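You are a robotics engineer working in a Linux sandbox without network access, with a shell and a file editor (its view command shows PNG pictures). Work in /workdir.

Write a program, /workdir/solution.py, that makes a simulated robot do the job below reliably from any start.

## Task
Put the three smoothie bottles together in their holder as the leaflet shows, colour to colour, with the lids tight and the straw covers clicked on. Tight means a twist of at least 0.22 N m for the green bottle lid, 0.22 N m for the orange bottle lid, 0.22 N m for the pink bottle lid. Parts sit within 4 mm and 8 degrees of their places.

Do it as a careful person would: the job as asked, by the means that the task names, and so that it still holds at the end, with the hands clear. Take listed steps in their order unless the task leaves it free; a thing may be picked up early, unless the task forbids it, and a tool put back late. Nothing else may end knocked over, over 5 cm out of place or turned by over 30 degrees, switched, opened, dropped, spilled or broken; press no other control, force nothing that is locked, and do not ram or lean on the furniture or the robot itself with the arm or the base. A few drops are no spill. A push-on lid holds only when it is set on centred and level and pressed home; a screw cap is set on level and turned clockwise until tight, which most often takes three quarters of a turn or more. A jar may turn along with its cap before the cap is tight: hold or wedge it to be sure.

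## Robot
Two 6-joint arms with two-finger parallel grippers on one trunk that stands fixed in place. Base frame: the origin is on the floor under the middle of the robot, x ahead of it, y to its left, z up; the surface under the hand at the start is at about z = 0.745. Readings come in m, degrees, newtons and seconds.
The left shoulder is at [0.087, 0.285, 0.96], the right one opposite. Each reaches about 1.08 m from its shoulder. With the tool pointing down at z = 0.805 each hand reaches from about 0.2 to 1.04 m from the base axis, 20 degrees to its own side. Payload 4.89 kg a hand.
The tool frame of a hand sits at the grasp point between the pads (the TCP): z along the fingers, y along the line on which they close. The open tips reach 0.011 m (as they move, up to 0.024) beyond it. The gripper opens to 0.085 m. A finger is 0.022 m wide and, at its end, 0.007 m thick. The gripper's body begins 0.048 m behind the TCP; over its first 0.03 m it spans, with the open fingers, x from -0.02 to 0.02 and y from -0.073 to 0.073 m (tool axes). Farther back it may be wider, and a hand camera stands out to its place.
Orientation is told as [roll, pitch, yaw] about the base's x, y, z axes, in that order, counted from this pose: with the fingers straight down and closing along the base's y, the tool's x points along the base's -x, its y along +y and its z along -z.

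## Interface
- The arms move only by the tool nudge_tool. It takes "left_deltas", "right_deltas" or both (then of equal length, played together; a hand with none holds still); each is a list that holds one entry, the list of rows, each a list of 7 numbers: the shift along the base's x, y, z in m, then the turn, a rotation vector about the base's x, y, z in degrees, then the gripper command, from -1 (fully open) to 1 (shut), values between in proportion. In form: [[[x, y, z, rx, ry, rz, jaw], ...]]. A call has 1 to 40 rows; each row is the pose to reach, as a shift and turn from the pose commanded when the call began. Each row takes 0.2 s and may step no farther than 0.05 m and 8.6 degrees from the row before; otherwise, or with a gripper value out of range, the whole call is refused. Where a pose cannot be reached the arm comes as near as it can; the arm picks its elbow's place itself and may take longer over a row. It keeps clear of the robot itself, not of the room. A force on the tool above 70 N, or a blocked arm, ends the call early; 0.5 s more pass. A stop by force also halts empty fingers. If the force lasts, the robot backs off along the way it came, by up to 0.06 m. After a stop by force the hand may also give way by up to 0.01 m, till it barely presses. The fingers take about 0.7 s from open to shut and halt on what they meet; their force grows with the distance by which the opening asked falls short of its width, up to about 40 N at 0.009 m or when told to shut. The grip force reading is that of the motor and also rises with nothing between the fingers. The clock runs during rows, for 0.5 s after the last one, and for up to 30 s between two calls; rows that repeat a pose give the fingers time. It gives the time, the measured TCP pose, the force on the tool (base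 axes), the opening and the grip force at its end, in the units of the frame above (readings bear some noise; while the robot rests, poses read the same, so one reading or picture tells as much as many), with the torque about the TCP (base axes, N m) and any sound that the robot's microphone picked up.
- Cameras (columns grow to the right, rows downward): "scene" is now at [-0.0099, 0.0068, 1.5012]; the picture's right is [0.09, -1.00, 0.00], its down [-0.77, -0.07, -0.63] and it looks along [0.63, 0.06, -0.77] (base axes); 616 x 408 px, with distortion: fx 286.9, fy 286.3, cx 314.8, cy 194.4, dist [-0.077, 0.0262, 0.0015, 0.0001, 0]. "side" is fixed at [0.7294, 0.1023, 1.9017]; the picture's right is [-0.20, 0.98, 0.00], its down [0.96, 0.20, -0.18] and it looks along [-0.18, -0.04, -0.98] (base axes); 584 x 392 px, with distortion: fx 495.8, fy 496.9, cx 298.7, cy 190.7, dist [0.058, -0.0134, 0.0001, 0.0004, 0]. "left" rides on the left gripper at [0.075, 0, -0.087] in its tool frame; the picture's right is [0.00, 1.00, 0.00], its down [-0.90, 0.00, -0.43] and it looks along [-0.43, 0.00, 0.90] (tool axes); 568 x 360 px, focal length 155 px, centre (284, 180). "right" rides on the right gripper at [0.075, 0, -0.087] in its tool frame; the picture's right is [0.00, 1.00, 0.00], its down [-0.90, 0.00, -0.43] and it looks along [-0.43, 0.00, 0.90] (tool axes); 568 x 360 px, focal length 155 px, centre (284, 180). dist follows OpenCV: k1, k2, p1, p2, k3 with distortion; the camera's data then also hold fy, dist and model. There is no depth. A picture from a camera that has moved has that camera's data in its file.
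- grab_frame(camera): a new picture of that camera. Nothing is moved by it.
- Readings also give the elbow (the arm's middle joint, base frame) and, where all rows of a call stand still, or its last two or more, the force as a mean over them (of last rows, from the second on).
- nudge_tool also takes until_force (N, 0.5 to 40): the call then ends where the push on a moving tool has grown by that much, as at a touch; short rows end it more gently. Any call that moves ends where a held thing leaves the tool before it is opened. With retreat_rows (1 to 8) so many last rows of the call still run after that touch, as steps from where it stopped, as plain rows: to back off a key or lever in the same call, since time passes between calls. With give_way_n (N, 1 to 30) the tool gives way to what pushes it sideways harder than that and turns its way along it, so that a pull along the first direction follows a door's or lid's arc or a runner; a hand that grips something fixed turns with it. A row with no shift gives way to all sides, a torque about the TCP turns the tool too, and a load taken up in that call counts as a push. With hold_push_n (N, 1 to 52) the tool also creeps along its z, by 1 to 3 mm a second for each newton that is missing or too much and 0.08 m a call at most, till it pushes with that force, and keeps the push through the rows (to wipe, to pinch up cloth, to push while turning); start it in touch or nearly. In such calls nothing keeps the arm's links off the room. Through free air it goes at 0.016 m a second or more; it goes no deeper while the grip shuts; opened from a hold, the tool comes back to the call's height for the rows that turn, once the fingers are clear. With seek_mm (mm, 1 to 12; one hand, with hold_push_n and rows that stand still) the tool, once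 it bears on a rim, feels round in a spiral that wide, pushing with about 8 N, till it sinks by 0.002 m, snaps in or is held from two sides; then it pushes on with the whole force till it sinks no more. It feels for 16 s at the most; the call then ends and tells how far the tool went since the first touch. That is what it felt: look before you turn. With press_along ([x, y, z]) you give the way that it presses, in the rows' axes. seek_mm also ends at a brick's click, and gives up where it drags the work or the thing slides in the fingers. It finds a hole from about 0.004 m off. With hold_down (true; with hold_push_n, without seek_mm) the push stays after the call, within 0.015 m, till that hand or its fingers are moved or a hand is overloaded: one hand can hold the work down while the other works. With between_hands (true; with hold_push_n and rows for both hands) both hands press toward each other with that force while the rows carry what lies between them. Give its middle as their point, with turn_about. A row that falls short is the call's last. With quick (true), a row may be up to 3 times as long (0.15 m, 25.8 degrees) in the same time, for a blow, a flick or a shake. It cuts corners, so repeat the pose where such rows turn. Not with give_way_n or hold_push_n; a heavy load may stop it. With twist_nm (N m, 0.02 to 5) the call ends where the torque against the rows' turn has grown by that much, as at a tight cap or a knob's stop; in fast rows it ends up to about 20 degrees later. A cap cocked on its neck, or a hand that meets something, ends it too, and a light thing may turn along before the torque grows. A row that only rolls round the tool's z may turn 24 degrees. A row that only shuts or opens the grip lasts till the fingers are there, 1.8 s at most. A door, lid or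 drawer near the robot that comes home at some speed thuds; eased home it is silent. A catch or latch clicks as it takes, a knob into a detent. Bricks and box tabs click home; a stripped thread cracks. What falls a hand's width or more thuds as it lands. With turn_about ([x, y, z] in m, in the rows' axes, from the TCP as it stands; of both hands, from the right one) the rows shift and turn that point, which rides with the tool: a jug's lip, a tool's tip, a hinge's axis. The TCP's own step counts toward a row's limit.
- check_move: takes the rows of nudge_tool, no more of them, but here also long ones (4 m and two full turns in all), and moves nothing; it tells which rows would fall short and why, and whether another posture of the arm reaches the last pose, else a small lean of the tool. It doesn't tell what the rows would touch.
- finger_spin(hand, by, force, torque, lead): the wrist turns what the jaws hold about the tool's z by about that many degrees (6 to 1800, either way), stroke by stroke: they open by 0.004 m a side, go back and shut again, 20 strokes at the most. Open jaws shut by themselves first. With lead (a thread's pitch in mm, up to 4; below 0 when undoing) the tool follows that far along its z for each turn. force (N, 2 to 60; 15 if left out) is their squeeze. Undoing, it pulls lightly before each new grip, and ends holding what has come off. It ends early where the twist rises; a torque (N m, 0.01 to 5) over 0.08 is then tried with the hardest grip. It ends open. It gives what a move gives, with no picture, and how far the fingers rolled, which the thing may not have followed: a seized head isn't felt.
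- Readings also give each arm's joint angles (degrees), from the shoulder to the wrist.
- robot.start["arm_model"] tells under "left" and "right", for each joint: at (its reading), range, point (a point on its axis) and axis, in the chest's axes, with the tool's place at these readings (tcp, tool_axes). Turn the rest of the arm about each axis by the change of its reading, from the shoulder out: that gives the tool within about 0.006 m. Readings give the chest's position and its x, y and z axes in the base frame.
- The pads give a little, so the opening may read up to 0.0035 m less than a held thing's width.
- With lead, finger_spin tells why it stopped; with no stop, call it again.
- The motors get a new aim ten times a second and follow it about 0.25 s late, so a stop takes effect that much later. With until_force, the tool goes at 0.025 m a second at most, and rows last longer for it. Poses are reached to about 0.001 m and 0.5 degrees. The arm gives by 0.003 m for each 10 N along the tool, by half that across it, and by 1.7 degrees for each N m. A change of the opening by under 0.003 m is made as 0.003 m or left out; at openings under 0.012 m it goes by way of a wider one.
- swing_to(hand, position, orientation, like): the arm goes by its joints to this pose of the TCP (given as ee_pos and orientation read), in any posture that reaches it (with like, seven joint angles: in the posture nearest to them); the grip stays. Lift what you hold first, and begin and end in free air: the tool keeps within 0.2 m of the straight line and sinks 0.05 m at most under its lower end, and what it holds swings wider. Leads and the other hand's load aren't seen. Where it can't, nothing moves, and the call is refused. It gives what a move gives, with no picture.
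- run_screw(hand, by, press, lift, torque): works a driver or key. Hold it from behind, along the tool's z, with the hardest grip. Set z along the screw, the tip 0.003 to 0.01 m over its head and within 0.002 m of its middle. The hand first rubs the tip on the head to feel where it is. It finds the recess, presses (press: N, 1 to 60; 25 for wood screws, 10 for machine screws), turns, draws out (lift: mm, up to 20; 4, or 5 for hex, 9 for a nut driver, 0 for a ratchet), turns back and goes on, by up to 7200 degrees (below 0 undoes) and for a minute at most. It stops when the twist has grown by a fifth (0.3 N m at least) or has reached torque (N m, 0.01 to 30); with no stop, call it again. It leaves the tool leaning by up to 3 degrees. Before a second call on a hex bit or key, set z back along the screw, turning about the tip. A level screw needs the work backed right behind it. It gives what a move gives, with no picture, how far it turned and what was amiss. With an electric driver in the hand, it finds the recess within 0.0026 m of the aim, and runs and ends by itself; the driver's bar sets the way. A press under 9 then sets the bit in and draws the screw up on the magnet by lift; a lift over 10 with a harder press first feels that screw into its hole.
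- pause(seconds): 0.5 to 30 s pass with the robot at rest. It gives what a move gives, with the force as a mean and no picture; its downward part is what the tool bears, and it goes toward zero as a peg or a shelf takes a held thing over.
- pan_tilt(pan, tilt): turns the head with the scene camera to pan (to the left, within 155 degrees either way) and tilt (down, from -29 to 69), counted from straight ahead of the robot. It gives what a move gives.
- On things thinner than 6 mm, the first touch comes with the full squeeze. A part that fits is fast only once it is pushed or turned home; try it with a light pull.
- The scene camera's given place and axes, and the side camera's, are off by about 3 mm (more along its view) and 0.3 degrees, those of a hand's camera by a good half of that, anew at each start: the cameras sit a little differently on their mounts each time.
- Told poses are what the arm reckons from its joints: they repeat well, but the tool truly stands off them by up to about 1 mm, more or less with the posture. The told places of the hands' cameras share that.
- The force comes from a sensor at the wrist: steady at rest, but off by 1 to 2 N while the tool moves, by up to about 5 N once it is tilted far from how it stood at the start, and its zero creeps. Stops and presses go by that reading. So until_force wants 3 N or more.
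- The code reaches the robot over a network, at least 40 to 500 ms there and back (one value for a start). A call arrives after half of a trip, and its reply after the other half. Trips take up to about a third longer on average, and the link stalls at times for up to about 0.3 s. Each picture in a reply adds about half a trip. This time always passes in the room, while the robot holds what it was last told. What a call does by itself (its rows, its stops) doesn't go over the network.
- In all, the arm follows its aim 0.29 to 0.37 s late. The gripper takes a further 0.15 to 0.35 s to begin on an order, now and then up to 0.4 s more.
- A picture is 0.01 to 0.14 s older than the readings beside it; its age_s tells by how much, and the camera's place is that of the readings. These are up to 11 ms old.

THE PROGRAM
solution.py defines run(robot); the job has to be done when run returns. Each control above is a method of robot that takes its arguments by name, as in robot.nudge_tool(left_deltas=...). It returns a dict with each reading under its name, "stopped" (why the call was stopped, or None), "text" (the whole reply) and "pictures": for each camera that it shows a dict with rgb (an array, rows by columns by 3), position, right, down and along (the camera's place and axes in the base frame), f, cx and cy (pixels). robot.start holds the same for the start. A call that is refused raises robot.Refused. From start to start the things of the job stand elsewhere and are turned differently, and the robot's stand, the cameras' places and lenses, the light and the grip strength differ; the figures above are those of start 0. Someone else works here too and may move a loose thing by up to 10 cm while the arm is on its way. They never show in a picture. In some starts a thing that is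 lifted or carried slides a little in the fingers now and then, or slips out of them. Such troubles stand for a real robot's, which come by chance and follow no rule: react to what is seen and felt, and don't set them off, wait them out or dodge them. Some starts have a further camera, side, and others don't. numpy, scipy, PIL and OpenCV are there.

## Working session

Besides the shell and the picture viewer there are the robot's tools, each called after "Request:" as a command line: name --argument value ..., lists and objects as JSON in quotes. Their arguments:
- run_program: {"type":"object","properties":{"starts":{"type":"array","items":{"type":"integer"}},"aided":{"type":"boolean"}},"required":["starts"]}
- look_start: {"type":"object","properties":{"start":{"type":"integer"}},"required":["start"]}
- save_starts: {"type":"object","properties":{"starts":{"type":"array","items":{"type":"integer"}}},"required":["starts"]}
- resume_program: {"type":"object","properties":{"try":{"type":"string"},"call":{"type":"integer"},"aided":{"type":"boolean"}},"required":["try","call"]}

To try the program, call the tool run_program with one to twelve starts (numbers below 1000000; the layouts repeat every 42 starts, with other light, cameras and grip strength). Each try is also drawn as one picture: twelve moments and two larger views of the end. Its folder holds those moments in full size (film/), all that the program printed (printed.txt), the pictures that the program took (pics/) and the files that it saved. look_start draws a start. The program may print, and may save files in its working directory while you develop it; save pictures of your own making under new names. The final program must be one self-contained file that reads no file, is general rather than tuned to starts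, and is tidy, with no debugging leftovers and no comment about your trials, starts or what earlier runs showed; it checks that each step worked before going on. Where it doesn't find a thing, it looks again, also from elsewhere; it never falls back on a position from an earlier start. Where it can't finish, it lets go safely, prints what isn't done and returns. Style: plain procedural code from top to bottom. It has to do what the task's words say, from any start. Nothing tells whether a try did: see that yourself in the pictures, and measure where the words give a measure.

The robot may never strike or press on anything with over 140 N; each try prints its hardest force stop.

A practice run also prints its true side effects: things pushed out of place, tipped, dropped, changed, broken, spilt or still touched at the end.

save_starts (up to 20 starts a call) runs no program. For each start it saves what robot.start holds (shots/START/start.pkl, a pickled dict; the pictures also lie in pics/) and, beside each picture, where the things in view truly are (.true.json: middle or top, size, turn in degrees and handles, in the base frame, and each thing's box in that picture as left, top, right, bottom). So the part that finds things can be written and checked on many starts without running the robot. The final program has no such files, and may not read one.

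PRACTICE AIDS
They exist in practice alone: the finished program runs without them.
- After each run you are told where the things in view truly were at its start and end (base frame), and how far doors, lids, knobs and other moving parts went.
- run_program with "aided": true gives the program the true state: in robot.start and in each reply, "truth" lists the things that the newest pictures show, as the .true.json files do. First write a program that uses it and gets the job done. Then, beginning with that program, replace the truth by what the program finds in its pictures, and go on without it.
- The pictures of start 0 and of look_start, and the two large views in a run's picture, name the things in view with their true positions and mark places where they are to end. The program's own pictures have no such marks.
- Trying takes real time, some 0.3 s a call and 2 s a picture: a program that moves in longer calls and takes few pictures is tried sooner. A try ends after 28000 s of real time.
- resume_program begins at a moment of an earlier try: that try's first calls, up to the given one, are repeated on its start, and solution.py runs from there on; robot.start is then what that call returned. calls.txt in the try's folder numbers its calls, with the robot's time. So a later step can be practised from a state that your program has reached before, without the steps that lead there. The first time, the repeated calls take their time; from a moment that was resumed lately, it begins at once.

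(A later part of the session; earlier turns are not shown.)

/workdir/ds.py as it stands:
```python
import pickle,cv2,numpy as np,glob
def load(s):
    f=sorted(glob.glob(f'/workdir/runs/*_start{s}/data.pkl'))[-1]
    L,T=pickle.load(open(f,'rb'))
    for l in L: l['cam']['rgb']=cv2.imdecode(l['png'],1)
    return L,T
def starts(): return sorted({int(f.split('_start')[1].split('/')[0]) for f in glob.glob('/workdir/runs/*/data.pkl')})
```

```bash
cd /workdir && cat src/e_work.py
```

```text
# ---------------------------------------------------------------- taking and setting down

# Where a part is gripped: the point on its axis, and how far the finger tips go beyond that point.
GRIP = {"bottle": (0.012, 0.010), "strainer": (0.011, 0.006), "lid": (-0.005, 0.006),
        "straw": (0.064, 0.006), "cover": (0.002, 0.005)}
ROOM = 0.0025  # the least gap between the hand and anything else


def feel_down(hand, depth, slow=((0, 1),)):
    """Go down until something is touched, slowly over the given stretches. Tells whether it was."""
    p, R = state.aim[hand]
    steps = [0.0]
    while steps[-1] < depth:
        near = any(low - 0.004 <= steps[-1] <= high for low, high in slow)
        steps.append(min(depth, steps[-1] + (0.002 if near else 0.005)))
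    return follow(hand, (p - np.outer(steps[1:], UP), np.array([R] * (len(steps) - 1))), until_force=4)


def rise(hand, height):
    if go_straight(hand, state.aim[hand][0] + height * UP):
        raise Setback(f"the {hand} hand was stopped while it rose")


def grasp_at(t, point, beyond, z, y, width):
    R = frame(z, y)
    p = point + (beyond - tip_reach(width)) * z
    part = frame(t.R[:, 2], y) if width == WIDTH[t.kind] else t.R
    load = moved(t, R.T @ (t.p - p), R.T @ part)
    load.width = width
    return Record(p=p, R=R, load=load)


def side_grasps(t, pitches, shifts=(0,)):
    """Grasps across a part's axis, with the fingers pitched from that axis and shifted along it."""
    axis = t.R[:, 2]
    if t.kind == "bottle":
        closings = [y for y in t.R.T[:2] if abs(y[2]) < 0.4]
    elif tilt(t) < 8:
        closings = [level(a) for a in range(0, 180, 15)]
    else:
        swings = (0, -30, 30, -60, 60, 90) if tilt(t) < 35 else (0, -15, 15)
        closings = [turn(axis, a) @ unit(np.cross(UP, axis)) for a in swings]
    along, beyond = GRIP[t.kind]
    for y in closings:
        upper = np.cross(y, axis) * (1 if np.cross(y, axis)[2] >= 0 else -1)
        for pitch in np.radians(pitches):
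            z = -axis * np.cos(pitch) - upper * np.sin(pitch)
            for shift in shifts if z[2] < -0.45 else ():
                for side in (1, -1):
                    yield grasp_at(t, t.p + (along + shift) * axis, beyond, z, side * y, WIDTH[t.kind])


def end_grasps(t):
    """Grasps on the two ends of a short part that lies."""
    axis = t.R[:, 2]
    for lean in (0, 20, -20, 40, -40) if HEIGHT[t.kind] < 0.06 else ():
        for side in (1, -1):
            yield grasp_at(t, t.p, 0.004, turn(axis, lean) @ frame(axis, UP)[:, 1] * -1, side * axis, HEIGHT[t.kind])


def with_room(hand, t, grasps):
    """The grasps that the hand has room for, the best first."""
    found = []
    for grasp in grasps:
        p, R, width = grasp.p, grasp.R, grasp.load.width
        shut = clearance(hand, single(p, R), width, skip=[t])
        for spare in (0.016, 0.008) if shut >= ROOM else ():
            way_in = stretch(hand, (p + 0.07 * UP, R), (p, R), 0.01)
            gap = min(shut, clearance(hand, way_in, width + spare, skip=[t]))
            if gap >= ROOM and clearance(hand, way_in, width + spare) > 0.002:
                grasp.opening = width + spare
                grasp.worth = (min(gap, 0.008) + 0.3 * spare - 0.01 * abs(R[2, 1])
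                               - 0.00005 * angle_between(R[:, 2], -UP) - 0.00005 * angle_between(grasp.load.R[:, 2], -UP)
                               - 0.00001 * abs(wrist_roll(hand, p, R) - wrist_roll(hand, *state.aim[hand])))
                found.append(grasp)
                break
    return sorted(found, key=lambda grasp: -grasp.worth)


def holding_pose(load, p, R):
    """The tool's pose that brings what it holds to this pose."""
    tool = R @ load.R.T
    return p - tool @ load.p, tool


def held_thing(hand):
    p, R = tool_pose(hand)
    load = state.load[hand]
    return moved(load, p + R @ load.p, R @ load.R)


def free_spots(near, kind, skip=()):
    """Level places on the board or the table with room round them, the handiest first."""
    board = state.board
    points = corners(np.arange(-0.12, 0.16, 0.02), np.arange(-0.52, 0.53, 0.02), (0,)) + board.p
    edge = np.abs(distance_to(thing("board", board.p, boxes=board.boxes + (0, 0, 0, 0, 0, 1, 0)), points))
    points = points[edge > WIDTH[kind] / 2 + 0.015] + 0.03 * UP
    room = np.min([distance_to(t, points) for t in state.things
                   if t is not board and not any(t is other for other in skip)], 0) - WIDTH[kind] / 2
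    worth = np.minimum(room, 0.07) - 0.15 * np.linalg.norm((points - near)[:, :2], axis=1)
    spots = []
    for i in np.argsort(-worth):
        if room[i] > 0.025 and len(spots) < 8 and all(np.linalg.norm(points[i] - spot) > 0.05 for spot in spots):
            spots.append(points[i])
    return spots


def resting_pose(hand, load, R, spots, skip=()):
    """A tool pose that sets the load down at one of the spots, turned as R but for its heading."""
    wide = load.width + 0.016
    for spot in spots:
        poses = [holding_pose(load, t.p, t.R) for t in
                 (rested(moved(load, spot, turn(UP, yaw) @ R)) for yaw in range(0, 360, 20))]
        poses.sort(key=lambda pose: angle_between(pose[1][:, 2], state.aim[hand][1][:, 2])
                   + 0.3 * abs(wrist_roll(hand, *pose)))
        for p, tool in poses:
            if (clearance(hand, single(p, tool), load.width, skip=skip) > 0.004
                    and clearance(hand, stretch(hand, (p + 0.10 * UP, tool), (p + 0.012 * UP, tool), 0.02),
                                  wide, skip=skip) > 0.015
                    and clearance(hand, single(p + 0.02 * UP, tool), wide, load, skip) > 0.015):
                return p, tool
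    return None


def leaning(R, lean):
    """The nearest turn of a part at which its axis leans so much."""
    axis = R[:, 2]
    return turn(unit(np.cross(UP, axis)), lean - angle_between(axis, UP)) @ R


def plan_shift(hand, t):
    """A grasp and a resting pose that stand a part up, or else bring it to where that can be done."""
    spots = free_spots(t.p, t.kind, [t])
    lean, lying = tilt(t), STANCES[t.kind][1]
    pitches = (0, 15, -15, 30, -30) if lean < 45 else lean - np.array([30, 38, 45, 52, 60])
    options = [(0, side_grasps(t, pitches))]
    if lean > 115:
        options.append((30 if t.kind == "lid" else lying, side_grasps(t, lean - np.array([40, 50, 58]))))
    if lean > 45:
        new_lean = lying if lean < 115 else lean
        shifts = (0, -0.03, -0.055) if t.kind == "bottle" else (0, 0.01, -0.01) if t.kind == "cover" else (0,)
        options += [(new_lean, side_grasps(t, lean + np.array([-20, 0, 20, 40]), shifts)), (new_lean, end_grasps(t))]
    for new_lean, grasps in options:
        for grasp in with_room(hand, t, grasps)[:8]:
            rest = resting_pose(hand, grasp.load, leaning(grasp.R @ grasp.load.R, new_lean), spots, [t])
            if rest:
                return grasp, rest
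    return None


def seen_in_hand(hand, view):
    """The held part as the view shows it, in the tool's axes."""
    t = held_thing(hand)
    p, R = view.tool
    fit = refine(t, [view], (0.003, 0, 0), (0, 4, 0), axes=frame(t.p - view.p, R[:, 1]))
    return moved(fit, R.T @ (fit.p - p), R.T @ fit.R)


def check_grip(hand):
    load = state.load[hand]
    if abs(reading(hand, "opening") - load.width + 0.001) > 0.0035:
        raise Setback(f"the {load.kind} is not in the fingers as it should be")


def check_load(hand, view):
    """Make sure that the held part sits in the fingers as it did when it was gripped."""
    check_grip(hand)
    if state.load[hand].kind == "straw":
        return
    then, now = state.first_seen, seen_in_hand(hand, view)
    slide = np.linalg.norm(now.p - then.p + MARK[now.kind] * (now.R[:, 2] - then.R[:, 2]))
    swing = angle_between(now.R[:, 2], then.R[:, 2])
    note("in hand", now.kind, round(slide * 1000, 1), round(swing, 1), round(now.share, 2))
    if slide > 0.0023 or swing > 6:
        raise Setback(f"the {now.kind} has slid in the fingers")


def take(hand, t, grasp):
    """Grip a part and lift it clear."""
    hover = grasp.p + (0.05 if t.kind == "bottle" else 0.035) * UP
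    roomy = clearance(hand, stretch(hand, (hover + 0.1 * UP, grasp.R), (hover, grasp.R), 0.01), FULL_OPEN) > 0.008
    state.jaw[hand] = FULL_OPEN if roomy else grasp.opening
    travel(hand, hover, grasp.R)
    fit = refine(t, [take_view(hand)], (0.003, 0.003, 0), 0, 8)
    note("before grasp", t.kind, (fit.p - t.p).round(4) * 1000, round(fit.share, 2), "lean", round(angle_between(grasp.R[:, 2], -UP)), grasp.opening)
    if t.kind != "straw" and (fit.share < 0.5 * SHOWING[t.kind] or np.linalg.norm(fit.p - t.p) > 0.007):
        raise Setback(f"the {t.kind} has moved")
    set_jaws(hand, grasp.opening)
    if feel_down(hand, hover[2] - grasp.p[2], ()) and tool_pose(hand)[0][2] > grasp.p[2] + 0.002:
        raise Setback(f"the fingers met something on their way to the {t.kind}")
    set_jaws(hand, max(grasp.load.width - 0.012, 0))
    note("gripped", t.kind, reading(hand, "opening"), reading(hand, "grasp_force"), reading(hand, "ft_force"))
    if abs(reading(hand, "opening") - grasp.load.width + 0.001) > 0.0035:
        set_jaws(hand, grasp.opening)
        raise Setback(f"the fingers did not get the {t.kind}")
    p, R = tool_pose(hand)
    slant = turn((0, 1, 0), turn_vector(R.T @ grasp.R)[1])
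    offset = R.T @ (t.p - p)
    offset[1] = grasp.load.p[1]
    state.load[hand] = moved(grasp.load, offset, slant @ grasp.load.R)
    forget(t)
    state.first_seen = seen_in_hand(hand, take_view(hand))
    rise(hand, 0.07 if t.kind == "straw" else 0.02)
    check_grip(hand)


def let_go(hand):
    """Open the fingers and draw them up, clear of the part. Gives the part as it was left."""
    t = held_thing(hand)
    state.load[hand] = None
    set_jaws(hand, t.width + 0.014)
    state.things.append(t)
    rise(hand, max(highest_z(t) + 0.04 - state.aim[hand][0][2], 0.03))
    state.jaw[hand] = FULL_OPEN
    return t


def set_down(hand, p, R):
    """Bring the held part to a resting pose, feel for the table and leave it there."""
    travel(hand, p + 0.025 * UP, R)
    check_grip(hand)
    if not feel_down(hand, 0.035, ((0.018, 1),)):
        note("no touch")
    note("set down", round((tool_pose(hand)[0][2] - p[2]) * 1000, 1))
    t = let_go(hand)
    t.p = rested(t).p


# ---------------------------------------------------------------- fitting

# Over the table: the middle of each part when it is home, and the top of what it goes into.
SEAT = {"bottle": 0.079, "strainer": 0.134, "lid": 0.1475, "straw": 0.105, "cover": 0.176}
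ENTRY = {"bottle": 0.062, "strainer": 0.141, "lid": 0.149, "straw": 0.166, "cover": 0.189}
# How far over its seat a part may be when the hand can take it no farther by a light push.
SLACK = {"bottle": 0.006, "strainer": 0.008, "lid": 0.0105, "straw": 0.012, "cover": 0.008}
AIM_AT = {"strainer": "bottle", "lid": "strainer", "straw": "lid", "cover": "lid"}
PECKS = [0 * UP] + [r * level(a) for r in (0.0014, 0.0028) for a in (0, 180, 90, 270, 45, 225, 135, 315)]


def pocket_place(colour):
    return state.holder.p + state.holder.R @ POCKETS[colour]


def seat_turns(hand, load, colour):
    """The turns at which the hand can bring its load to a seat, the best first."""
    seat = at_height(pocket_place(colour), TABLE_Z + SEAT[load.kind])
    stack = [t for t in state.things if t.fitted and t.pocket == colour]
    found = []
    for yaw in (90, -90, 0, 180) if load.kind == "bottle" else range(0, 360, 15):
        R = turn(UP, yaw) @ state.holder.R
        p, tool = holding_pose(load, seat, R)
        gap = clearance(hand, single(p, tool), load.width + 0.014, skip=stack)
        high = p + (HEIGHT[load.kind] + 0.03) * UP
        if gap > ROOM and clearance(hand, single(high - tool[:, 0] * CAMERA[0], tool), 0.03, skip=stack) > ROOM:
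            roll = wrist_roll(hand, p, tool)
            awkward = abs(roll + 135) if load.kind == "lid" else 0.1 * abs(roll - wrist_roll(hand, *state.aim[hand]))
            found.append((min(gap, 0.015) - 0.0001 * awkward, R))
    return [R for _, R in sorted(found, key=lambda item: -item[0])]


def aim(hand, colour, R):
    """Look at the seat from straight above. Gives its middle and the turn for the held part."""
    load = state.load[hand]
    for _ in range(3):
        holder = state.holder
        mark = thing("pocket", pocket_place(colour), holder.R) if load.kind == "bottle" else fitted(AIM_AT[load.kind], colour)
        travel(hand, *overhead_pose(hand, at_height(mark.p, TABLE_Z + ENTRY[load.kind]), R @ load.R.T))
        view = take_view(hand)
        check_load(hand, view)
        fit = refine(mark, [view], (0.003, 0.003, 0), (0, 0, 1) if load.kind == "bottle" else 0)
        note("aim", load.kind, fit.p.round(4), round(fit.share, 2), ((fit.p - mark.p) * 1000).round(1), round(heading(fit.R[:, 0]) - heading(mark.R[:, 0]), 1))
        if fit.share > 0.18 and np.linalg.norm(fit.p - mark.p) < 0.005:
            return fit.p, fit.R @ mark.R.T @ R
        facing = holder.R
        follow_holder([view for shift in (-0.06, 0.06) for view in look_from_above(hand, holder.p + (0, shift, 0), 0)])
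        R = holder.R @ facing.T @ R
    raise Setback(f"the seat for the {load.kind} is not to be seen")


def fitted(kind, colour):
    return next((t for t in state.things if t.fitted and t.kind == kind and t.pocket == colour), None)


def bring_over(hand, p, R):
    """Bring the held part's lower end to a point, and make good what the arm is off by."""
    load = state.load[hand]
    half = HEIGHT[load.kind] / 2
    go_straight(hand, *holding_pose(load, p + half * UP, R))
    for _ in range(2):
        t = held_thing(hand)
        miss = (p - t.p + half * t.R[:, 2]) * (1, 1, 0)
        note("miss", (miss * 1000).round(1), round(tilt(t), 2))
        if np.linalg.norm(miss) < 0.0005:
            return
        go_straight(hand, state.aim[hand][0] + 0.7 * miss)


def lower_in(hand, middle, R):
    """Lower the held part into its seat, trying round about if it meets a rim."""
    load = state.load[hand]
    start = at_height(middle, TABLE_Z + ENTRY[load.kind] + 0.005)
    seat_z = TABLE_Z + SEAT[load.kind]
    travel(hand, *holding_pose(load, start + (HEIGHT[load.kind] / 2 + 0.018) * UP, R))
    check_load(hand, take_view(hand))
    for offset in PECKS:
        bring_over(hand, start + R @ offset, R)
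        depth = held_thing(hand).p[2] - seat_z
        touched = feel_down(hand, depth + 0.004, ((0, 0.010), (depth - SLACK[load.kind], 1)))
        check_grip(hand)
        over = held_thing(hand).p[2] - seat_z
        note("lowered", load.kind, touched, round(over * 1000, 1), reading(hand, "ft_force"))
        if over < SLACK[load.kind]:
            return
        rise(hand, depth - over)
    raise Setback(f"the {load.kind} does not go in")


def roll_by(hand, angle, step, **options):
    """Roll the tool clockwise about its own axis. Gives whether it was stopped, and how far it went."""
    p, R = state.aim[hand]
    before = wrist_roll(hand, *tool_pose(hand))
    angles = np.linspace(0, angle, int(np.ceil(abs(angle) / step)) + 1)[1:]
    stopped = send(hand, [(0, 0, 0, *(R[:, 2] * a)) for a in angles], **options)
    q, Q = tool_pose(hand)
    state.aim[hand] = at_height(p, q[2]), frame(R[:, 2], Q[:, 1])
    return stopped, wrist_roll(hand, q, Q) - before


def grip_anew(hand):
    """Let go of the lid, roll back and grip it again."""
    grip = state.jaw[hand]
    height = state.aim[hand][0][2] + 0.0003 * max(reading(hand, "ft_force")[2], 0)
    set_jaws(hand, WIDTH["lid"] + 0.010)
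    go_straight(hand, at_height(state.aim[hand][0], state.aim[hand][0][2]))
    roll_by(hand, max(-140 - wrist_roll(hand, *state.aim[hand]), -240), 20)
    set_jaws(hand, grip)
    check_grip(hand)


def screw_on(hand):
    """Turn the lid down stroke by stroke, then tighten it while pressing the holder on to the board."""
    turned = 0
    for _ in range(6):
        stroke = min(240, 160 - wrist_roll(hand, *state.aim[hand]))
        stopped, angle = roll_by(hand, stroke, 12, hold_push_n=12, twist_nm=0.15)
        turned += angle
        note("stroke", stopped, round(angle), round(held_thing(hand).p[2], 4), reading(hand, "ft_force"), reading(hand, "ft_torque"))
        if stopped:
            break
        grip_anew(hand)
    if wrist_roll(hand, *state.aim[hand]) > 120:
        grip_anew(hand)
    stopped, angle = roll_by(hand, 40, 2, hold_push_n=20, twist_nm=0.4)
    note("tighten", stopped, round(angle), round(turned), round(held_thing(hand).p[2], 4), reading(hand, "ft_force"), reading(hand, "ft_torque"), state.reply["stopped"])


def click_on(hand):
    """Press the cover home."""
    send(hand, np.zeros((10, 6)), hold_push_n=30)
    state.aim[hand] = tool_pose(hand)
    note("press", round(held_thing(hand).p[2], 4), reading(hand, "ft_force"))


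def check_seated(hand, t):
    """Make sure by sight that a part sits in its place."""
    set_jaws(hand, FULL_OPEN)
    fit = refine(t, [take_view(hand)], (0.003, 0.003, 0), 0 if t.kind == "straw" else (3, 3, 0))
    note("seated", t.kind, ((fit.p - t.p) * 1000).round(1), round(tilt(fit), 1), round(fit.share, 2))


def fit_held(hand, colour):
    """Fit the held part at the holder's pocket of this colour."""
    kind = state.load[hand].kind
    turns = seat_turns(hand, state.load[hand], colour)
    if not turns:
        raise Setback(f"the {hand} hand has no room at the {colour} pocket")
    middle, R = aim(hand, colour, turns[0])
    lower_in(hand, middle, R)
    if kind == "lid":
        screw_on(hand)
    if kind == "cover":
        click_on(hand)
    t = let_go(hand)
    t.p, t.R, t.fitted, t.pocket = at_height(middle, TABLE_Z + SEAT[kind]), R, True, colour
    check_seated(hand, t)


def plan_fit(hand, t, colour):
    """A grasp from above with which a standing part can be fitted."""
    for grasp in with_room(hand, t, side_grasps(t, (0,)))[:2] if tilt(t) < 8 else ():
        if seat_turns(hand, grasp.load, colour):
            return grasp
    return None


def next_step(t, colour):
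    """Fit a part if it can be taken from above, or else bring it nearer to that."""
    for hand in HANDS if 2 * t.p[1] + pocket_place(colour)[1] > 0 else HANDS[::-1]:
        park(other_hand(hand))
        study(hand, t)
        note("studied", t.kind, colour, hand, t.p.round(4), round(tilt(t)), round(t.share, 2))
        grasp = plan_fit(hand, t, colour)
        if grasp:
            take(hand, t, grasp)
            return fit_held(hand, colour)
        plan = plan_shift(hand, t)
        if plan:
            take(hand, t, plan[0])
            return set_down(hand, *plan[1])
    raise Setback(f"there is no room to take the {t.kind}")


def recover():
    """After a setback, set down what a hand still holds and bring it into free air."""
    for hand in HANDS:
        load = state.load[hand]
        if load and reading(hand, "opening") > load.width - 0.005:
            t = held_thing(hand)
            rest = resting_pose(hand, load, t.R, free_spots(t.p, t.kind))
            if rest:
                set_down(hand, *rest)
        state.load[hand] = None
        if clearance(hand, single(*state.aim[hand]), state.jaw[hand]) < 0.015:
            rise(hand, 0.06)
        state.jaw[hand] = FULL_OPEN


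def assemble(kind, colour):
    searches = 0
    for _ in range(8):
        try:
            if loose(kind, colour):
                next_step(min(loose(kind, colour), key=lambda t: np.linalg.norm(t.p - pocket_place(colour))), colour)
            else:
                search_again(searches)
                searches += 1
        except Setback as setback:
            note("SETBACK", kind, colour, setback, state.reply["stopped"])
            recover()
        if fitted(kind, colour):
            return


def run(robot):
    wake(robot)
    state.doubted = []
    survey()
    for hand in HANDS[::-1]:
        calibrate(hand)
    for kind in HEIGHT:
        for colour in COLOURS:
            assemble(kind, colour)
            if not fitted(kind, colour):
                print("not done", kind, colour)
                return
    for hand in HANDS:
        park(hand)
```

```bash
cd /workdir && cat src/dev_log.py && cat t6.py && cat sv.py && cat build.py && ls runs
```

```text
import pickle, time, traceback
_LOG=[]; _out=[]; _calls=[0]
def note(*a):
    _out.append('%4d %6.1f '%(_calls[0],state.reply['t'])+' '.join(map(str,a)))
class _Robot:
    def __init__(s,r): s.r=r; s.start=r.start; s.Refused=r.Refused
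    def __getattr__(s,n):
        def call(**k):
            _calls[0]+=1
            r=getattr(s.r,n)(**k)
            extra=[l for l in r['text'].split('\n') if not l.startswith(('left_','right_','t:','chest','head','left joints','right joints')) and 'changed by as much' not in l] if n!='grab_frame' else []
            if extra: note('  text',extra)
            if n=='grab_frame':
                h=k['camera']; c=r['pictures'][h]
                if h in HANDS: _LOG.append(dict(call=_calls[0],tag=[f.name for f in traceback.extract_stack()[-6:-1]],hand=h,pose=tool_pose(h),opening=reading(h,'opening'),truth=r.get('truth'),load=state.load[h],shift=state.camera_shift[h].copy(),cam={k:v for k,v in c.items() if k!='rgb'},png=cv2.imencode('.png',c['rgb'])[1]))
            return r
        return call
_run=run
def run(robot):
    try: _run(_Robot(robot))
    except Exception: _out.append(traceback.format_exc())
    finally:
        open('log.txt','w').write('\n'.join(_out)+'\n')
        pickle.dump((_LOG,state.things),open('views.pkl','wb'))
        print('fitted',sum(t.fitted for t in state.things),'setbacks',sum('SETBACK' in l for l in _out),'CRASH' if 'Traceback' in _out[-1] else '','cpu %d'%time.process_time())
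# offline planner test on all layouts, random headings
import os; os.environ['OMP_NUM_THREADS']='1'; os.environ['OPENBLAS_NUM_THREADS']='1'
import sys,time,collections; from tab import truth
for n in ('a_head','b_arm','c_sight','d_look','e_work'): exec(compile(open(f'/workdir/src/{n}.py').read(),n,'exec'))
def note(*a): pass
def kind_of(n): return 'cover' if 'cover' in n else 'lid' if 'lid' in n else 'bottle' if 'smoothie' in n else 'strainer' if 'insert' in n else 'straw' if 'steel' in n else None
def follow(hand,path,**k): state.aim[hand]=path[0][-1],path[1][-1]; return False
def tool_pose(hand): return state.aim[hand]
def take_view(hand): return 1
seed=int(sys.argv[1]); C=collections.Counter()
for s in map(int,sys.argv[2:]):
    rng=np.random.default_rng(s+100*seed); T=truth(s); H=at_height(np.mean([t['centre'] for t in T if 'steel' in t['name']],0)-[.145,0,0],0)
    state.aim={h:(np.array([.42,SIDE[h]*.52,1.1]),TOOL_DOWN) for h in HANDS}; state.load={h:None for h in HANDS}; state.jaw={h:FULL_OPEN for h in HANDS}
    state.holder=thing('holder',H+[0,0,.782]); state.board=thing('board',H+[.045,0,.751])
    base=[thing("mount", (0.02, 0, 0.78)),state.holder,state.board,thing('stand',H+[.145,0,.7795]),thing("wall", H+(0,-0.88, 1)),thing("wall", H+(0.70,0,1), turn(UP, 90))]
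    parts=[]
    for t in T:
        k=kind_of(t['name'])
        if not k: continue
        c=t['name'].split()[0]; c=c if c in COLOURS else None
        best=None
        for i in range(60):
            o=thing(k,t['centre'],turn(UP,t['yaw'] if t['tilt']==0 else rng.uniform(0,360))@turn((0,1,0),t['tilt']),c)
            P=surface_points(o)@o.R.T+o.p; pen=min(distance_to(b,P).min() for b in base+parts) if k!='straw' else 0
            if best is None or pen>best[0]: best=pen,o
            if pen>-.001: break
        parts.append(best[1])
    lf=[t for t in T if 'leaflet' in t['name']]
    for i in range(200):
        L=thing('leaflet',lf[0]['centre'],turn(UP,lf[0]['yaw']+90)) if lf else thing('leaflet',H+[rng.uniform(.33,.37),rng.uniform(-.1,.1),.8775],turn(UP,rng.uniform(-6,6)))
        if min(distance_to(L,surface_points(o)@o.R.T+o.p).min() for o in parts)>.012: break
    state.things=base+[L]+parts; t0=time.time(); out=[]
    for kind in HEIGHT:
        for colour in COLOURS:
            t=min(loose(kind,colour),key=lambda t:np.linalg.norm(t.p-pocket_place(colour))); steps=''; p0=t.p-H; tl=tilt(t)
            try:
              for it in range(4):
                for hand in HANDS if 2*t.p[1]+pocket_place(colour)[1]>0 else HANDS[::-1]:
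                    park(other_hand(hand)); n=len(views_round(hand,t,(heading(t.R[:,2]) if tilt(t)>45 else 45)+np.arange(4)*90)); C['views%d'%n]+=1
                    g=plan_fit(hand,t,colour); plan=None if g else plan_shift(hand,t)
                    if g or plan: break
                    steps+='x'
                else: raise Setback('no room')
                gg=g or plan[0]; hover=gg.p+.04*UP; state.jaw[hand]=gg.opening; travel(hand,hover,gg.R); forget(t); state.load[hand]=gg.load; state.aim[hand]=gg.p+(.07 if kind=='straw' else .02)*UP,gg.R
                if g:
                    R=seat_turns(hand,g.load,colour)[0]; pt=at_height(pocket_place(colour),TABLE_Z+ENTRY[kind])
                    travel(hand,*overhead_pose(hand,pt,R@g.load.R.T)); travel(hand,*holding_pose(g.load,pt+(HEIGHT[kind]/2+.023)*UP,R))
                    t=moved(t,at_height(pt,TABLE_Z+SEAT[kind]),R); t.fitted=True; t.pocket=colour; state.things.append(t); state.aim[hand]=at_height(state.aim[hand][0],highest_z(t)+.04),state.aim[hand][1]; state.load[hand]=None; state.jaw[hand]=FULL_OPEN; steps+='F'; break
                travel(hand,plan[1][0]+.025*UP,plan[1][1]); state.aim[hand]=plan[1]; t=believed(held_thing(hand)); state.things.append(t); state.load[hand]=None; state.jaw[hand]=FULL_OPEN
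                state.aim[hand]=at_height(state.aim[hand][0],highest_z(t)+.04),state.aim[hand][1]; steps+='S' if tilt(t)<8 else 'R' if gg.load.width==WIDTH[kind] else 'E'
            except Setback as e:
                steps+='!'+str(e); state.load={h:None for h in HANDS}; state.aim={h:(np.array([.42,SIDE[h]*.52,1.1]),TOOL_DOWN) for h in HANDS}
                forget(t); t=moved(t,at_height(pocket_place(colour),TABLE_Z+SEAT[kind]),np.eye(3)); t.fitted=True; t.pocket=colour; state.things.append(t)
            C[kind+' '+steps]+=1
            if steps not in('F','SF','RSF','ESF'): out.append(f'{kind} {colour} {p0.round(3)} H{H[:2].round(2)} tilt {tl:.0f} {steps}')
    if out: print(s,out,'%.0fs'%(time.time()-t0))
print(sorted(C.items()))
# offline access to the solution's functions
import os; os.environ['OMP_NUM_THREADS']='1'; os.environ['OPENBLAS_NUM_THREADS']='1'
from ds import *
import time
for n in ('a_head','b_arm','c_sight'): exec(compile(open(f'/workdir/src/{n}.py').read(),n,'exec'))
cv2.setNumThreads(1)
def fresh(T=None):
    state.camera_shift={h:np.zeros(3) for h in HANDS}; state.table=(.4,-.6),(.9,.6); state.looks={}; state.wood={h:np.array([.35,.45]) for h in HANDS}; state.things=[]
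    if T:
        H=np.mean([t['centre'] for t in T if 'steel' in t['name']],0)-[.145,0,0]; state.table=(H[0]-.15,H[1]-.8),(H[0]+.55,H[1]+.8); state.board=thing('board',at_height(H,.751)+[.045,0,0]); state.things=[thing('leaflet',t['centre'],turn(UP,t['yaw']+90)) for t in T if 'leaflet' in t['name']]; return at_height(H,.782)
def mv(l):
    v=make_view(l['hand'],l['cam'],l['pose'],l['opening']); v.rgb=l['cam']['rgb']; return v
def kind_of(n): return 'cover' if 'cover' in n else 'lid' if 'lid' in n else 'bottle' if 'smoothie' in n else 'strainer' if 'insert' in n else 'straw' if 'steel' in n else None
def draw(v,things,im=None,s=1):
    im=cv2.resize(v.rgb[:,:,::-1],None,fx=s,fy=s,interpolation=cv2.INTER_CUBIC) if im is None else im
    for t in things:
        m=looks(t.kind,t.colour)
        for pts,f in zip(m.points,m.facings):
            P=pts@t.R.T+t.p
            if f.any() and (t.R@f)@(v.p-P.mean(0))<0: continue
            q=((project(v,P)+.5)*s-.5)*16
            cv2.polylines(im,[cv2.convexHull(q.astype(np.int32))],True,(255,255,0),1,cv2.LINE_AA,4)
    return im
def crop(v,things,p,r=.05,size=200):
    c=project(v,p); k=size/(2*r*v.f/np.linalg.norm(p-v.p)); im=draw(v,things,s=k)
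    return cv2.getRectSubPix(im,(size,size),tuple(map(float,(c+.5)*k)))
def run_views(d):
    L,things=pickle.load(open(f'/workdir/runs/{d}/views.pkl','rb'))
    fresh(); 
    for t in things:
        if t.kind=='board': state.board=t; state.table=t.p[:2]+(-.215,-.78),t.p[:2]+(.455,.78)
        if t.kind=='leaflet': state.leaflet=t; state.things=[t]
        if t.kind=='holder': state.holder=t
    return L,things
def rv(l):
    l['cam']['rgb']=cv2.imdecode(l['png'],1); state.camera_shift[l['hand']]=l['shift']; return mv(l)
import sys
# usage: build.py file1 file2 ... (in src/, without .py) -> solution.py
parts=[open(f'src/{n}.py').read().strip('\n') for n in sys.argv[1:]]
open('solution.py','w').write('\n\n\n'.join(parts)+'\n')
compile(open('solution.py').read(),'solution.py','exec')
004_start16
005_start0
006_start34
006_start36
007_start34
007_start36
007_start5
008_start5
009_start0
009_start1
009_start2
009_start3
010_start0
010_start2
010_start3
```

View /workdir/start0/pics/000_scene.png

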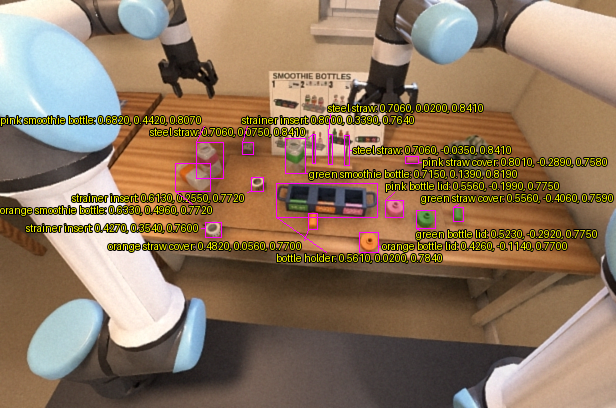

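```bash
cd /workdir && python build.py a_head b_arm c_sight d_look e_work dev_log
```

```text
(no output)
```

Request:
run_program --starts '[0,3,5]' --aided true

```text
start 0: the program ran to its end; ended at 795 s after 392 calls; force stops 0; side effects: none; picture: runs/011_start0/film.png
truly, at the start (base frame, m): green smoothie bottle middle [0.715, 0.139, 0.819], turned -27.0 degrees; strainer insert middle [0.613, 0.255, 0.772], turned -133.0 degrees; steel straw middle [0.706, 0.075, 0.841], turned -90.0 degrees; orange smoothie bottle middle [0.633, 0.496, 0.772], turned -31.0 degrees; strainer insert middle [0.8, 0.339, 0.764], turned -120.0 degrees; steel straw middle [0.706, 0.02, 0.841], turned -90.0 degrees; pink smoothie bottle middle [0.682, 0.442, 0.807], turned -116.0 degrees; strainer insert middle [0.427, 0.354, 0.76], turned 51.0 degrees; steel straw middle [0.706, -0.035, 0.841], turned -90.0 degrees; green bottle lid middle [0.523, -0.292, 0.775], turned 10.0 degrees; green straw cover middle [0.556, -0.406, 0.759], turned -100.0 degrees; orange bottle lid middle [0.426, -0.114, 0.77], turned 31.0 degrees; orange straw cover middle [0.482, 0.056, 0.77], turned 151.0 degrees; pink bottle lid middle [0.556, -0.199, 0.775], turned -35.0 degrees; pink straw cover middle [0.801, -0.289, 0.758], turned -84.0 degrees; bottle holder middle [0.561, 0.02, 0.784], turned -90.0 degrees
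truly, at the end (base frame, m): green smoothie bottle middle [0.56, 0.105, 0.824], turned 91.0 degrees; strainer insert middle [0.56, 0.105, 0.879], turned -150.0 degrees; steel straw middle [0.706, 0.075, 0.841], turned -90.0 degrees; orange smoothie bottle middle [0.56, 0.02, 0.824], turned 179.0 degrees; strainer insert middle [0.69, -0.158, 0.772], turned -80.0 degrees; steel straw middle [0.706, 0.02, 0.841], turned -90.0 degrees; pink smoothie bottle middle [0.56, -0.065, 0.824], turned -87.0 degrees; strainer insert middle [0.561, 0.02, 0.879], turned 175.0 degrees; steel straw middle [0.706, -0.035, 0.841], turned -90.0 degrees; green bottle lid middle [0.523, -0.292, 0.775], turned 10.0 degrees; green straw cover middle [0.556, -0.406, 0.759], turned -100.0 degrees; orange bottle lid middle [0.426, -0.114, 0.77], turned 31.0 degrees; orange straw cover middle [0.482, 0.059, 0.771], turned 90.0 degrees; pink bottle lid middle [0.556, -0.199, 0.775], turned -35.0 degrees; pink straw cover middle [0.801, -0.289, 0.758], turned -84.0 degrees; cork board middle [0.606, 0.02, 0.773], turned -90.0 degrees
not done strainer pink
fitted 5 setbacks 8  cpu 32

start 3: the program ran to its end; ended at 647 s after 330 calls; force stops 0; side effects: none; picture: runs/011_start3/film.png
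truly, at the start (base frame, m): green smoothie bottle middle [0.577, 0.227, 0.819], turned -108.0 degrees; strainer insert middle [0.401, 0.363, 0.772], turned 26.0 degrees; steel straw middle [0.556, 0.125, 0.841], turned -90.0 degrees; orange smoothie bottle middle [0.549, 0.378, 0.819], turned 2.0 degrees; strainer insert middle [0.484, 0.479, 0.765], turned 112.0 degrees; steel straw middle [0.556, 0.07, 0.841], turned -90.0 degrees; pink smoothie bottle middle [0.597, 0.571, 0.772], turned 0.0 degrees; strainer insert middle [0.6, 0.305, 0.772], turned 15.0 degrees; steel straw middle [0.556, 0.015, 0.841], turned -90.0 degrees; green bottle lid middle [0.466, -0.232, 0.775], turned 176.0 degrees; green straw cover middle [0.486, -0.301, 0.77], turned 143.0 degrees; orange bottle lid middle [0.283, 0.027, 0.771], turned 82.0 degrees; orange straw cover middle [0.531, -0.052, 0.77], turned 110.0 degrees; pink bottle lid middle [0.609, -0.266, 0.775], turned 111.0 degrees; pink straw cover middle [0.66, -0.173, 0.758], turned 34.0 degrees; bottle leaflet middle [0.74, 0.17, 0.878], turned -89.0 degrees
truly, at the end (base frame, m): green smoothie bottle middle [0.41, 0.155, 0.824], turned -89.0 degrees; strainer insert middle [0.411, 0.156, 0.879], turned -3.0 degrees; steel straw middle [0.556, 0.125, 0.841], turned -90.0 degrees; orange smoothie bottle middle [0.41, 0.07, 0.824], turned -1.0 degrees; strainer insert middle [0.41, 0.071, 0.879], turned 169.0 degrees; steel straw middle [0.556, 0.07, 0.841], turned -90.0 degrees; pink smoothie bottle middle [0.409, -0.016, 0.824], turned 0.0 degrees; strainer insert middle [0.6, 0.305, 0.772], turned 15.0 degrees; steel straw middle [0.556, 0.015, 0.841], turned -90.0 degrees; green bottle lid middle [0.466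, -0.232, 0.775], turned 176.0 degrees; green straw cover middle [0.484, -0.298, 0.77], turned 120.0 degrees; orange bottle lid middle [0.283, 0.027, 0.771], turned 82.0 degrees; orange straw cover middle [0.529, -0.05, 0.77], turned 146.0 degrees; pink bottle lid middle [0.609, -0.266, 0.775], turned 111.0 degrees; pink straw cover middle [0.66, -0.173, 0.758], turned 34.0 degrees; bottle holder middle [0.41, 0.07, 0.784], turned -90.0 degrees
not done strainer pink
fitted 5 setbacks 8  cpu 36

start 5: the program ran to its end; ended at 1147 s after 605 calls; force stops 0; side effects: none; picture: runs/011_start5/film.png
truly, at the start (base frame, m): green smoothie bottle middle [0.579, 0.09, 0.819], turned 107.0 degrees; strainer insert middle [0.453, 0.348, 0.772], turned -145.0 degrees; steel straw middle [0.606, 0.025, 0.841], turned -90.0 degrees; orange smoothie bottle middle [0.647, 0.227, 0.819], turned 98.0 degrees; strainer insert middle [0.649, 0.38, 0.765], turned -177.0 degrees; steel straw middle [0.606, -0.03, 0.841], turned -90.0 degrees; pink smoothie bottle middle [0.363, 0.348, 0.819], turned -63.0 degrees; strainer insert middle [0.542, 0.201, 0.772], turned -49.0 degrees; steel straw middle [0.606, -0.085, 0.841], turned -90.0 degrees; green bottle lid middle [0.453, -0.403, 0.775], turned -170.0 degrees; green straw cover middle [0.514, -0.329, 0.771], turned 148.0 degrees; orange bottle lid middle [0.374, -0.2, 0.775], turned -15.0 degrees; orange straw cover middle [0.564, -0.176, 0.771], turned 75.0 degrees; pink bottle lid middle [0.511, -0.265, 0.775], turned -90.0 degrees; pink straw cover middle [0.663, -0.232, 0.77], turned -17.0 degrees; bottle holder middle [0.461, -0.03, 0.784], turned -90.0 degrees
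truly, at the end (base frame, m): green smoothie bottle middle [0.462, 0.055, 0.824], turned 89.0 degrees; strainer insert middle [0.462, -0.03, 0.879], turned -49.0 degrees; steel straw middle [0.461, 0.054, 0.85], turned -90.0 degrees; orange smoothie bottle middle [0.462, -0.03, 0.824], turned 89.0 degrees; strainer insert middle [0.46, -0.115, 0.879], turned 47.0 degrees; steel straw middle [0.461, -0.03, 0.85], turned -90.0 degrees; pink smoothie bottle middle [0.461, -0.115, 0.824], turned -2.0 degrees; strainer insert middle [0.462, 0.055, 0.879], turned -63.0 degrees; steel straw middle [0.461, -0.115, 0.85], turned -90.0 degrees; green bottle lid middle [0.462, 0.055, 0.893], turned 68.0 degrees; green straw cover middle [0.462, 0.055, 0.921], turned 29.0 degrees; orange bottle lid middle [0.462, -0.03, 0.893], turned 42.0 degrees; orange straw cover middle [0.564, -0.176, 0.771], turned 75.0 degrees; pink bottle lid middle [0.461, -0.115, 0.893], turned 3.0 degrees; pink straw cover middle [0.663, -0.232, 0.77], turned -17.0 degrees; bottle holder middle [0.462, -0.031, 0.784], turned -91.0 degrees
not done cover green
fitted 12 setbacks 10  cpu 51
```

```bash
cd /workdir && cut -c1-260 runs/011_start5/log.txt | grep -v "  miss" | tail -n 150
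```

```text
  77  149.8 in hand bottle 0.2 0.1 0.44
  78  151.5 miss [-0.4 -0.  -0. ] 0.14
  79  155.9 lowered bottle True 0.0 [0.0, 0.2, 0.5]
  83  160.4 seated bottle [-2.1  1.4  0. ] 2.3 0.36
  91  175.3 studied bottle pink left [0.3634 0.348  0.819 ] 0 0.41
  93  177.7 before grasp bottle [-1.6 -0.7  0. ] 0.45 lean 0 0.07
  96  184.6 gripped bottle 0.0548 43.9 [-0.1, 0.3, 0.6]
 100  191.9 in hand bottle 0.5 0.4 0.46
 100  191.9 aim bottle [ 0.4607 -0.1154  0.782 ] 0.95 [ 0.9 -2.9  0. ] 0.5
 102  193.9 in hand bottle 0.1 0.1 0.4
 103  195.6 miss [-0.4  0.4  0. ] 0.14
 104  196.8 miss [-0.5  0.4  0. ] 0.14
 106  202.4 lowered bottle True 0.0 [0.4, -0.2, -0.2]
 110  206.9 seated bottle [ 0.2 -0.3  0. ] 1.0 0.42
 118  222.6 studied strainer green left [0.5427 0.2007 0.772 ] 0 0.61
 120  224.5 before grasp strainer [-1.5  1.8  0. ] 0.52 lean 0 0.058
 123  230.4 gripped strainer 0.042 43.4 [-0.1, -0.1, 1.6]
 127  234.2 in hand strainer 0.2 2.8 0.48
 127  234.2 aim strainer [0.4592 0.0577 0.824 ] 0.27 [-1.3  2.8  0. ] 0.0
 129  237.1 in hand strainer 0.0 0.3 0.41
 130  238.8 miss [-0.   0.4 -0. ] 0.22
 131  242.2 lowered strainer True 2.4 [0.1, -0.3, 0.6]
 135  246.6 seated strainer [-0.8 -1.3  0. ] 5.6 0.41
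 143  261.6 studied strainer orange left [0.4531 0.3474 0.772 ] 0 0.6
 145  263.8 before grasp strainer [-1.9 -0.1  0. ] 0.57 lean 0 0.058
 148  270.2 gripped strainer 0.0416 43.5 [0.2, 0.0, 0.2]
 152  276.4 in hand strainer 1.4 0.7 0.39
 152  276.4 aim strainer [ 0.4604 -0.0286  0.824 ] 0.24 [-1.3  1.9  0. ] 0.0
 154  279.3 in hand strainer 0.4 8.4 0.36
 154  279.3 SETBACK strainer orange the strainer has slid in the fingers None
 156  289.2 set down 0.0
 166  308.5 studied strainer orange left [0.5822 0.1509 0.772 ] 0 0.62
 168  310.6 before grasp strainer [-1.1  2.1  0. ] 0.53 lean 0 0.058
 171  316.9 gripped strainer 0.0412 42.7 [-0.3, -0.1, 0.7]
 175  321.8 in hand strainer 0.3 1.9 0.45
 175  321.8 aim strainer [ 0.4615 -0.0295  0.824 ] 0.31 [-0.2  0.9  0. ] 0.0
 177  323.8 in hand strainer 0.1 1.3 0.38
 178  325.4 miss [-0.  0. -0.] 0.14
 179  328.9 lowered strainer True 2.9 [0.1, -0.5, 1.5]
 183  333.1 seated strainer [-1.9  2.9  0. ] 6.0 0.42
 191  349.4 studied strainer pink left [0.6473 0.3759 0.7751] 177 0.36
 192  353.6 SETBACK strainer pink the strainer can't be seen from two sides None
 200  368.6 studied strainer pink left [0.6489 0.3793 0.7647] 81 0.49
 202  372.0 before grasp strainer [0.6 0.  0. ] 0.49 lean 30 0.058
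 205  377.8 gripped strainer 0.042 43.8 [0.3, -0.8, -0.4]
 209  386.9 set down 7.7
 219  405.8 studied strainer pink left [0.6415 0.3905 0.76  ] 0 0.61
 221  407.8 before grasp strainer [-1.2  2.3  0. ] 0.54 lean 0 0.058
 224  413.8 gripped strainer 0.0416 42.8 [0.5, -0.1, 0.9]
 228  420.1 in hand strainer 0.5 2.4 0.28
 228  420.1 aim strainer [ 0.4604 -0.1148  0.824 ] 0.31 [-0.3  0.6  0. ] 0.0
 230  422.0 in hand strainer 0.6 0.7 0.25
 231  423.7 miss [-0.3 -0.   0. ] 0.28
 232  427.2 lowered strainer True 2.8 [0.7, -0.6, 0.9]
 236  431.3 seated strainer [-0.4  2.3  0. ] 4.6 0.39
 245  451.9 studied lid green right [ 0.4528 -0.4037  0.775 ] 0 0.81
 247  454.1 before grasp lid [0.5 1.2 0. ] 0.78 lean 0 0.068
 250  460.1 gripped lid 0.0512 43.7 [-0.5, -0.3, 0.3]
 255  473.4 in hand lid 3.8 4.4 0.77
 255  473.4 SETBACK lid green the lid has slid in the fingers None
 257  481.5 set down -4.3
 268  504.9 studied lid green left [0.3957 0.1752 0.7762] 33 0.48
 278  529.8 studied lid green right [0.3916 0.1728 0.775 ] 0 0.8
 280  531.9 before grasp lid [-0.2 -0.4  0. ] 0.78 lean 0 0.068
 283  537.9 gripped lid 0.052 43.4 [-0.3, 0.0, 1.1]
 288  547.9 in hand lid 0.3 3.0 0.81
 288  547.9 aim lid [0.46   0.0534 0.879 ] 0.23 [ 0.8 -4.4  0. ] 0.0
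 290  549.8 in hand lid 0.4 2.1 0.79
 291  551.5 miss [ 0.1 -0.3 -0. ] 0.14
 292  554.8 lowered lid True 5.8 [-0.1, 0.0, 0.7]
 293  560.0 stroke False 240 0.8955 [0.5, -0.3, 11.1] [0.29, 0.07, 0.06]
 298  572.6 stroke False 240 0.8877 [0.3, -1.1, 10.9] [-0.04, 0.06, 0.05]
 303  580.4   text ['stopped in row 8 (right hand): the torque grew by the amount asked; the commanded pose is now the measured one']
 303  582.6 stroke True 68 0.8815 [0.4, -0.9, 0.5] [-0.01, -0.03, -0.1]
 304  582.6   text ['stopped in row 4 (right hand): the torque grew by the amount asked; the commanded pose is now the measured one']
 304  584.5 tighten True 6 548 0.8815 [-0.2, -0.4, 1.2] [0.04, -0.06, -0.01] stopped in row 4 (right hand): the torque grew by the amount asked; the commanded pose is now the measured one
 308  589.2 seated lid [0.6 1.3 0. ] 2.6 0.78
 316  604.4 studied lid orange right [ 0.3735 -0.2007  0.775 ] 0 0.79
 318  607.4 before grasp lid [-1.   0.7  0. ] 0.86 lean 0 0.068
 321  613.5 gripped lid 0.052 43.7 [-0.4, -0.6, 0.6]
 326  624.6 in hand lid 0.7 0.5 0.76
 326  624.6 aim lid [ 0.4599 -0.0304  0.879 ] 0.29 [-1.6 -0.9  0. ] 0.0
 328  626.4 in hand lid 0.2 2.6 0.72
 329  628.1 miss [-0.4  0.2  0. ] 0.2
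 330  631.4 lowered lid True 5.2 [-0.7, -0.3, 1.7]
 331  636.3 stroke False 240 0.8948 [-1.2, -1.8, 9.6] [0.01, 0.14, 0.05]
 336  648.7 stroke False 240 0.8881 [0.0, -1.1, 9.2] [-0.05, -0.09, 0.04]
 341  656.6   text ['stopped in row 8 (right hand): the torque grew by the amount asked; the commanded pose is now the measured one']
 341  658.8 stroke True 68 0.8829 [0.2, 0.2, 0.4] [0.04, -0.16, -0.01]
 342  658.8   text ['stopped in row 4 (right hand): the torque grew by the amount asked; the commanded pose is now the measured one']
 342  660.7 tighten True 6 548 0.8827 [-0.5, -0.7, 1.5] [0.07, -0.11, 0.01] stopped in row 4 (right hand): the torque grew by the amount asked; the commanded pose is now the measured one
 346  665.1 seated lid [ 1.7 -0.   0. ] 3.9 0.83
 354  681.1 studied lid pink right [ 0.5108 -0.2656  0.775 ] 0 0.82
 356  683.2 before grasp lid [-0.1  0.5  0. ] 0.85 lean 0 0.068
 359  689.2 gripped lid 0.052 44.3 [-0.3, 0.0, 0.8]
 364  701.5 in hand lid 0.4 1.5 0.73
 364  701.5 aim lid [ 0.4589 -0.1151  0.879 ] 0.26 [-1.5 -0.3  0. ] 0.0
 366  703.5 in hand lid 0.4 0.9 0.74
 367  705.2 miss [ 0.1 -0.1 -0. ] 0.14
 368  708.2 lowered lid True 6.1 [-0.1, 0.0, 1.5]
 369  713.1 stroke False 239 0.8957 [0.1, -2.0, 9.7] [-0.16, 0.06, 0.06]
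 374  726.0 stroke False 240 0.8885 [0.6, -2.2, 10.4] [0.05, -0.03, 0.04]
 379  733.6   text ['stopped in row 8 (right hand): the torque grew by the amount asked; the commanded pose is now the measured one']
 379  735.8 stroke True 69 0.8837 [-0.1, -0.2, 0.7] [0.09, -0.04, -0.01]
 380  735.8   text ['stopped in row 4 (right hand): the torque grew by the amount asked; the commanded pose is now the measured one']
 380  737.3 tighten True 3 548 0.8836 [0.2, 0.0, 1.7] [-0.01, -0.05, -0.02] stopped in row 4 (right hand): the torque grew by the amount asked; the commanded pose is now the measured one
 384  741.6 seated lid [ 1.6 -1.2  0. ] 2.5 0.82
 393  761.2 studied straw green left [0.606  0.0251 0.841 ] 0 0.66
 395  763.2 before grasp straw [-0.3  0.8  0. ] 0.7 lean 0 0.024
 398  769.3 gripped straw 0.0076 44.3 [0.1, -0.2, 0.0]
 402  775.4 aim straw [0.4629 0.0553 0.8925] 0.79 [2.9 1.9 0. ] 0.0
 405  780.6 miss [-0.2 -0.1 -0. ] 0.1
 406  789.0 lowered straw True 2.6 [0.3, 0.2, 0.4]
 410  794.1 seated straw [-1.4  0.5  0. ] 0.0 0.48
 419  814.6 studied straw orange right [ 0.6055 -0.0305  0.841 ] 0 0.64
 421  816.6 before grasp straw [-0.1  0.5  0. ] 0.64 lean 0 0.024
 424  822.9 gripped straw 0.0076 43.9 [-0.3, -0.1, 1.2]
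 428  828.6 aim straw [ 0.4608 -0.0306  0.8925] 0.68 [ 0.9 -0.2  0. ] 0.0
 431  833.2 miss [ 0.2  0.1 -0. ] 0.14
 432  841.5 lowered straw True 2.5 [-0.3, -0.9, 1.3]
 436  846.3 seated straw [-0.5  0.2  0. ] 0.0 0.49
 444  860.4 studied straw pink right [ 0.6054 -0.0855  0.841 ] 0 0.65
 446  862.3 before grasp straw [0.9 0.1 0. ] 0.65 lean 0 0.024
 449  868.5 gripped straw 0.0076 44.0 [-0.4, -0.4, 0.7]
 453  874.2 aim straw [ 0.4615 -0.1158  0.8925] 0.57 [ 2.6 -0.6  0. ] 0.0
 456  878.8 miss [-0.3 -0.9 -0. ] 0.28
 457  880.1 miss [-0.5  0.1 -0. ] 0.28
 459  889.8 lowered straw True 2.9 [-0.5, 0.0, 1.9]
 463  894.4 seated straw [-0.2 -0.3  0. ] 0.0 0.55
 471  909.1 studied cover green right [ 0.5135 -0.3304  0.7712] 92 0.89
 473  911.6 before grasp cover [-1.7 -1.6  0. ] 0.88 lean 30 0.043
 476  917.5 gripped cover 0.0264 43.7 [0.3, -1.0, -0.6]
 480  927.8 set down -0.6
 490  947.3 studied cover green right [ 0.5192 -0.3296  0.779 ] 0 0.84
 492  949.4 before grasp cover [0.4 1.1 0. ] 0.87 lean 0 0.043
 495  956.2 gripped cover 0.0268 44.3 [-0.4, -0.3, 0.6]
 499  962.7 in hand cover 0.5 0.7 0.91
 499  962.7 aim cover [0.4614 0.0546 0.8925] 0.7 [1.4 1.2 0. ] 0.0
 501  964.8 in hand cover 0.4 0.1 0.52
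 502  966.5 miss [ 0.2 -0.1 -0. ] 0.14
 503  970.6 lowered cover True 0.7 [-0.5, -0.6, 2.0]
 504  970.6   text ['heard: snap']
 504  973.5 press 0.9202 [-1.6, -4.1, 29.9]
 506  977.1 SETBACK cover green the right arm fell short of a pose None
 516  998.1 SETBACK cover green the cover is not where it was None
 533 1027.7 SETBACK cover green the holder is not to be seen None
 551 1057.3 SETBACK cover green the holder is not to be seen None
 569 1087.2 SETBACK cover green the holder is not to be seen None
 587 1117.0 SETBACK cover green the holder is not to be seen None
 605 1146.4 SETBACK cover green the holder is not to be seen None
```

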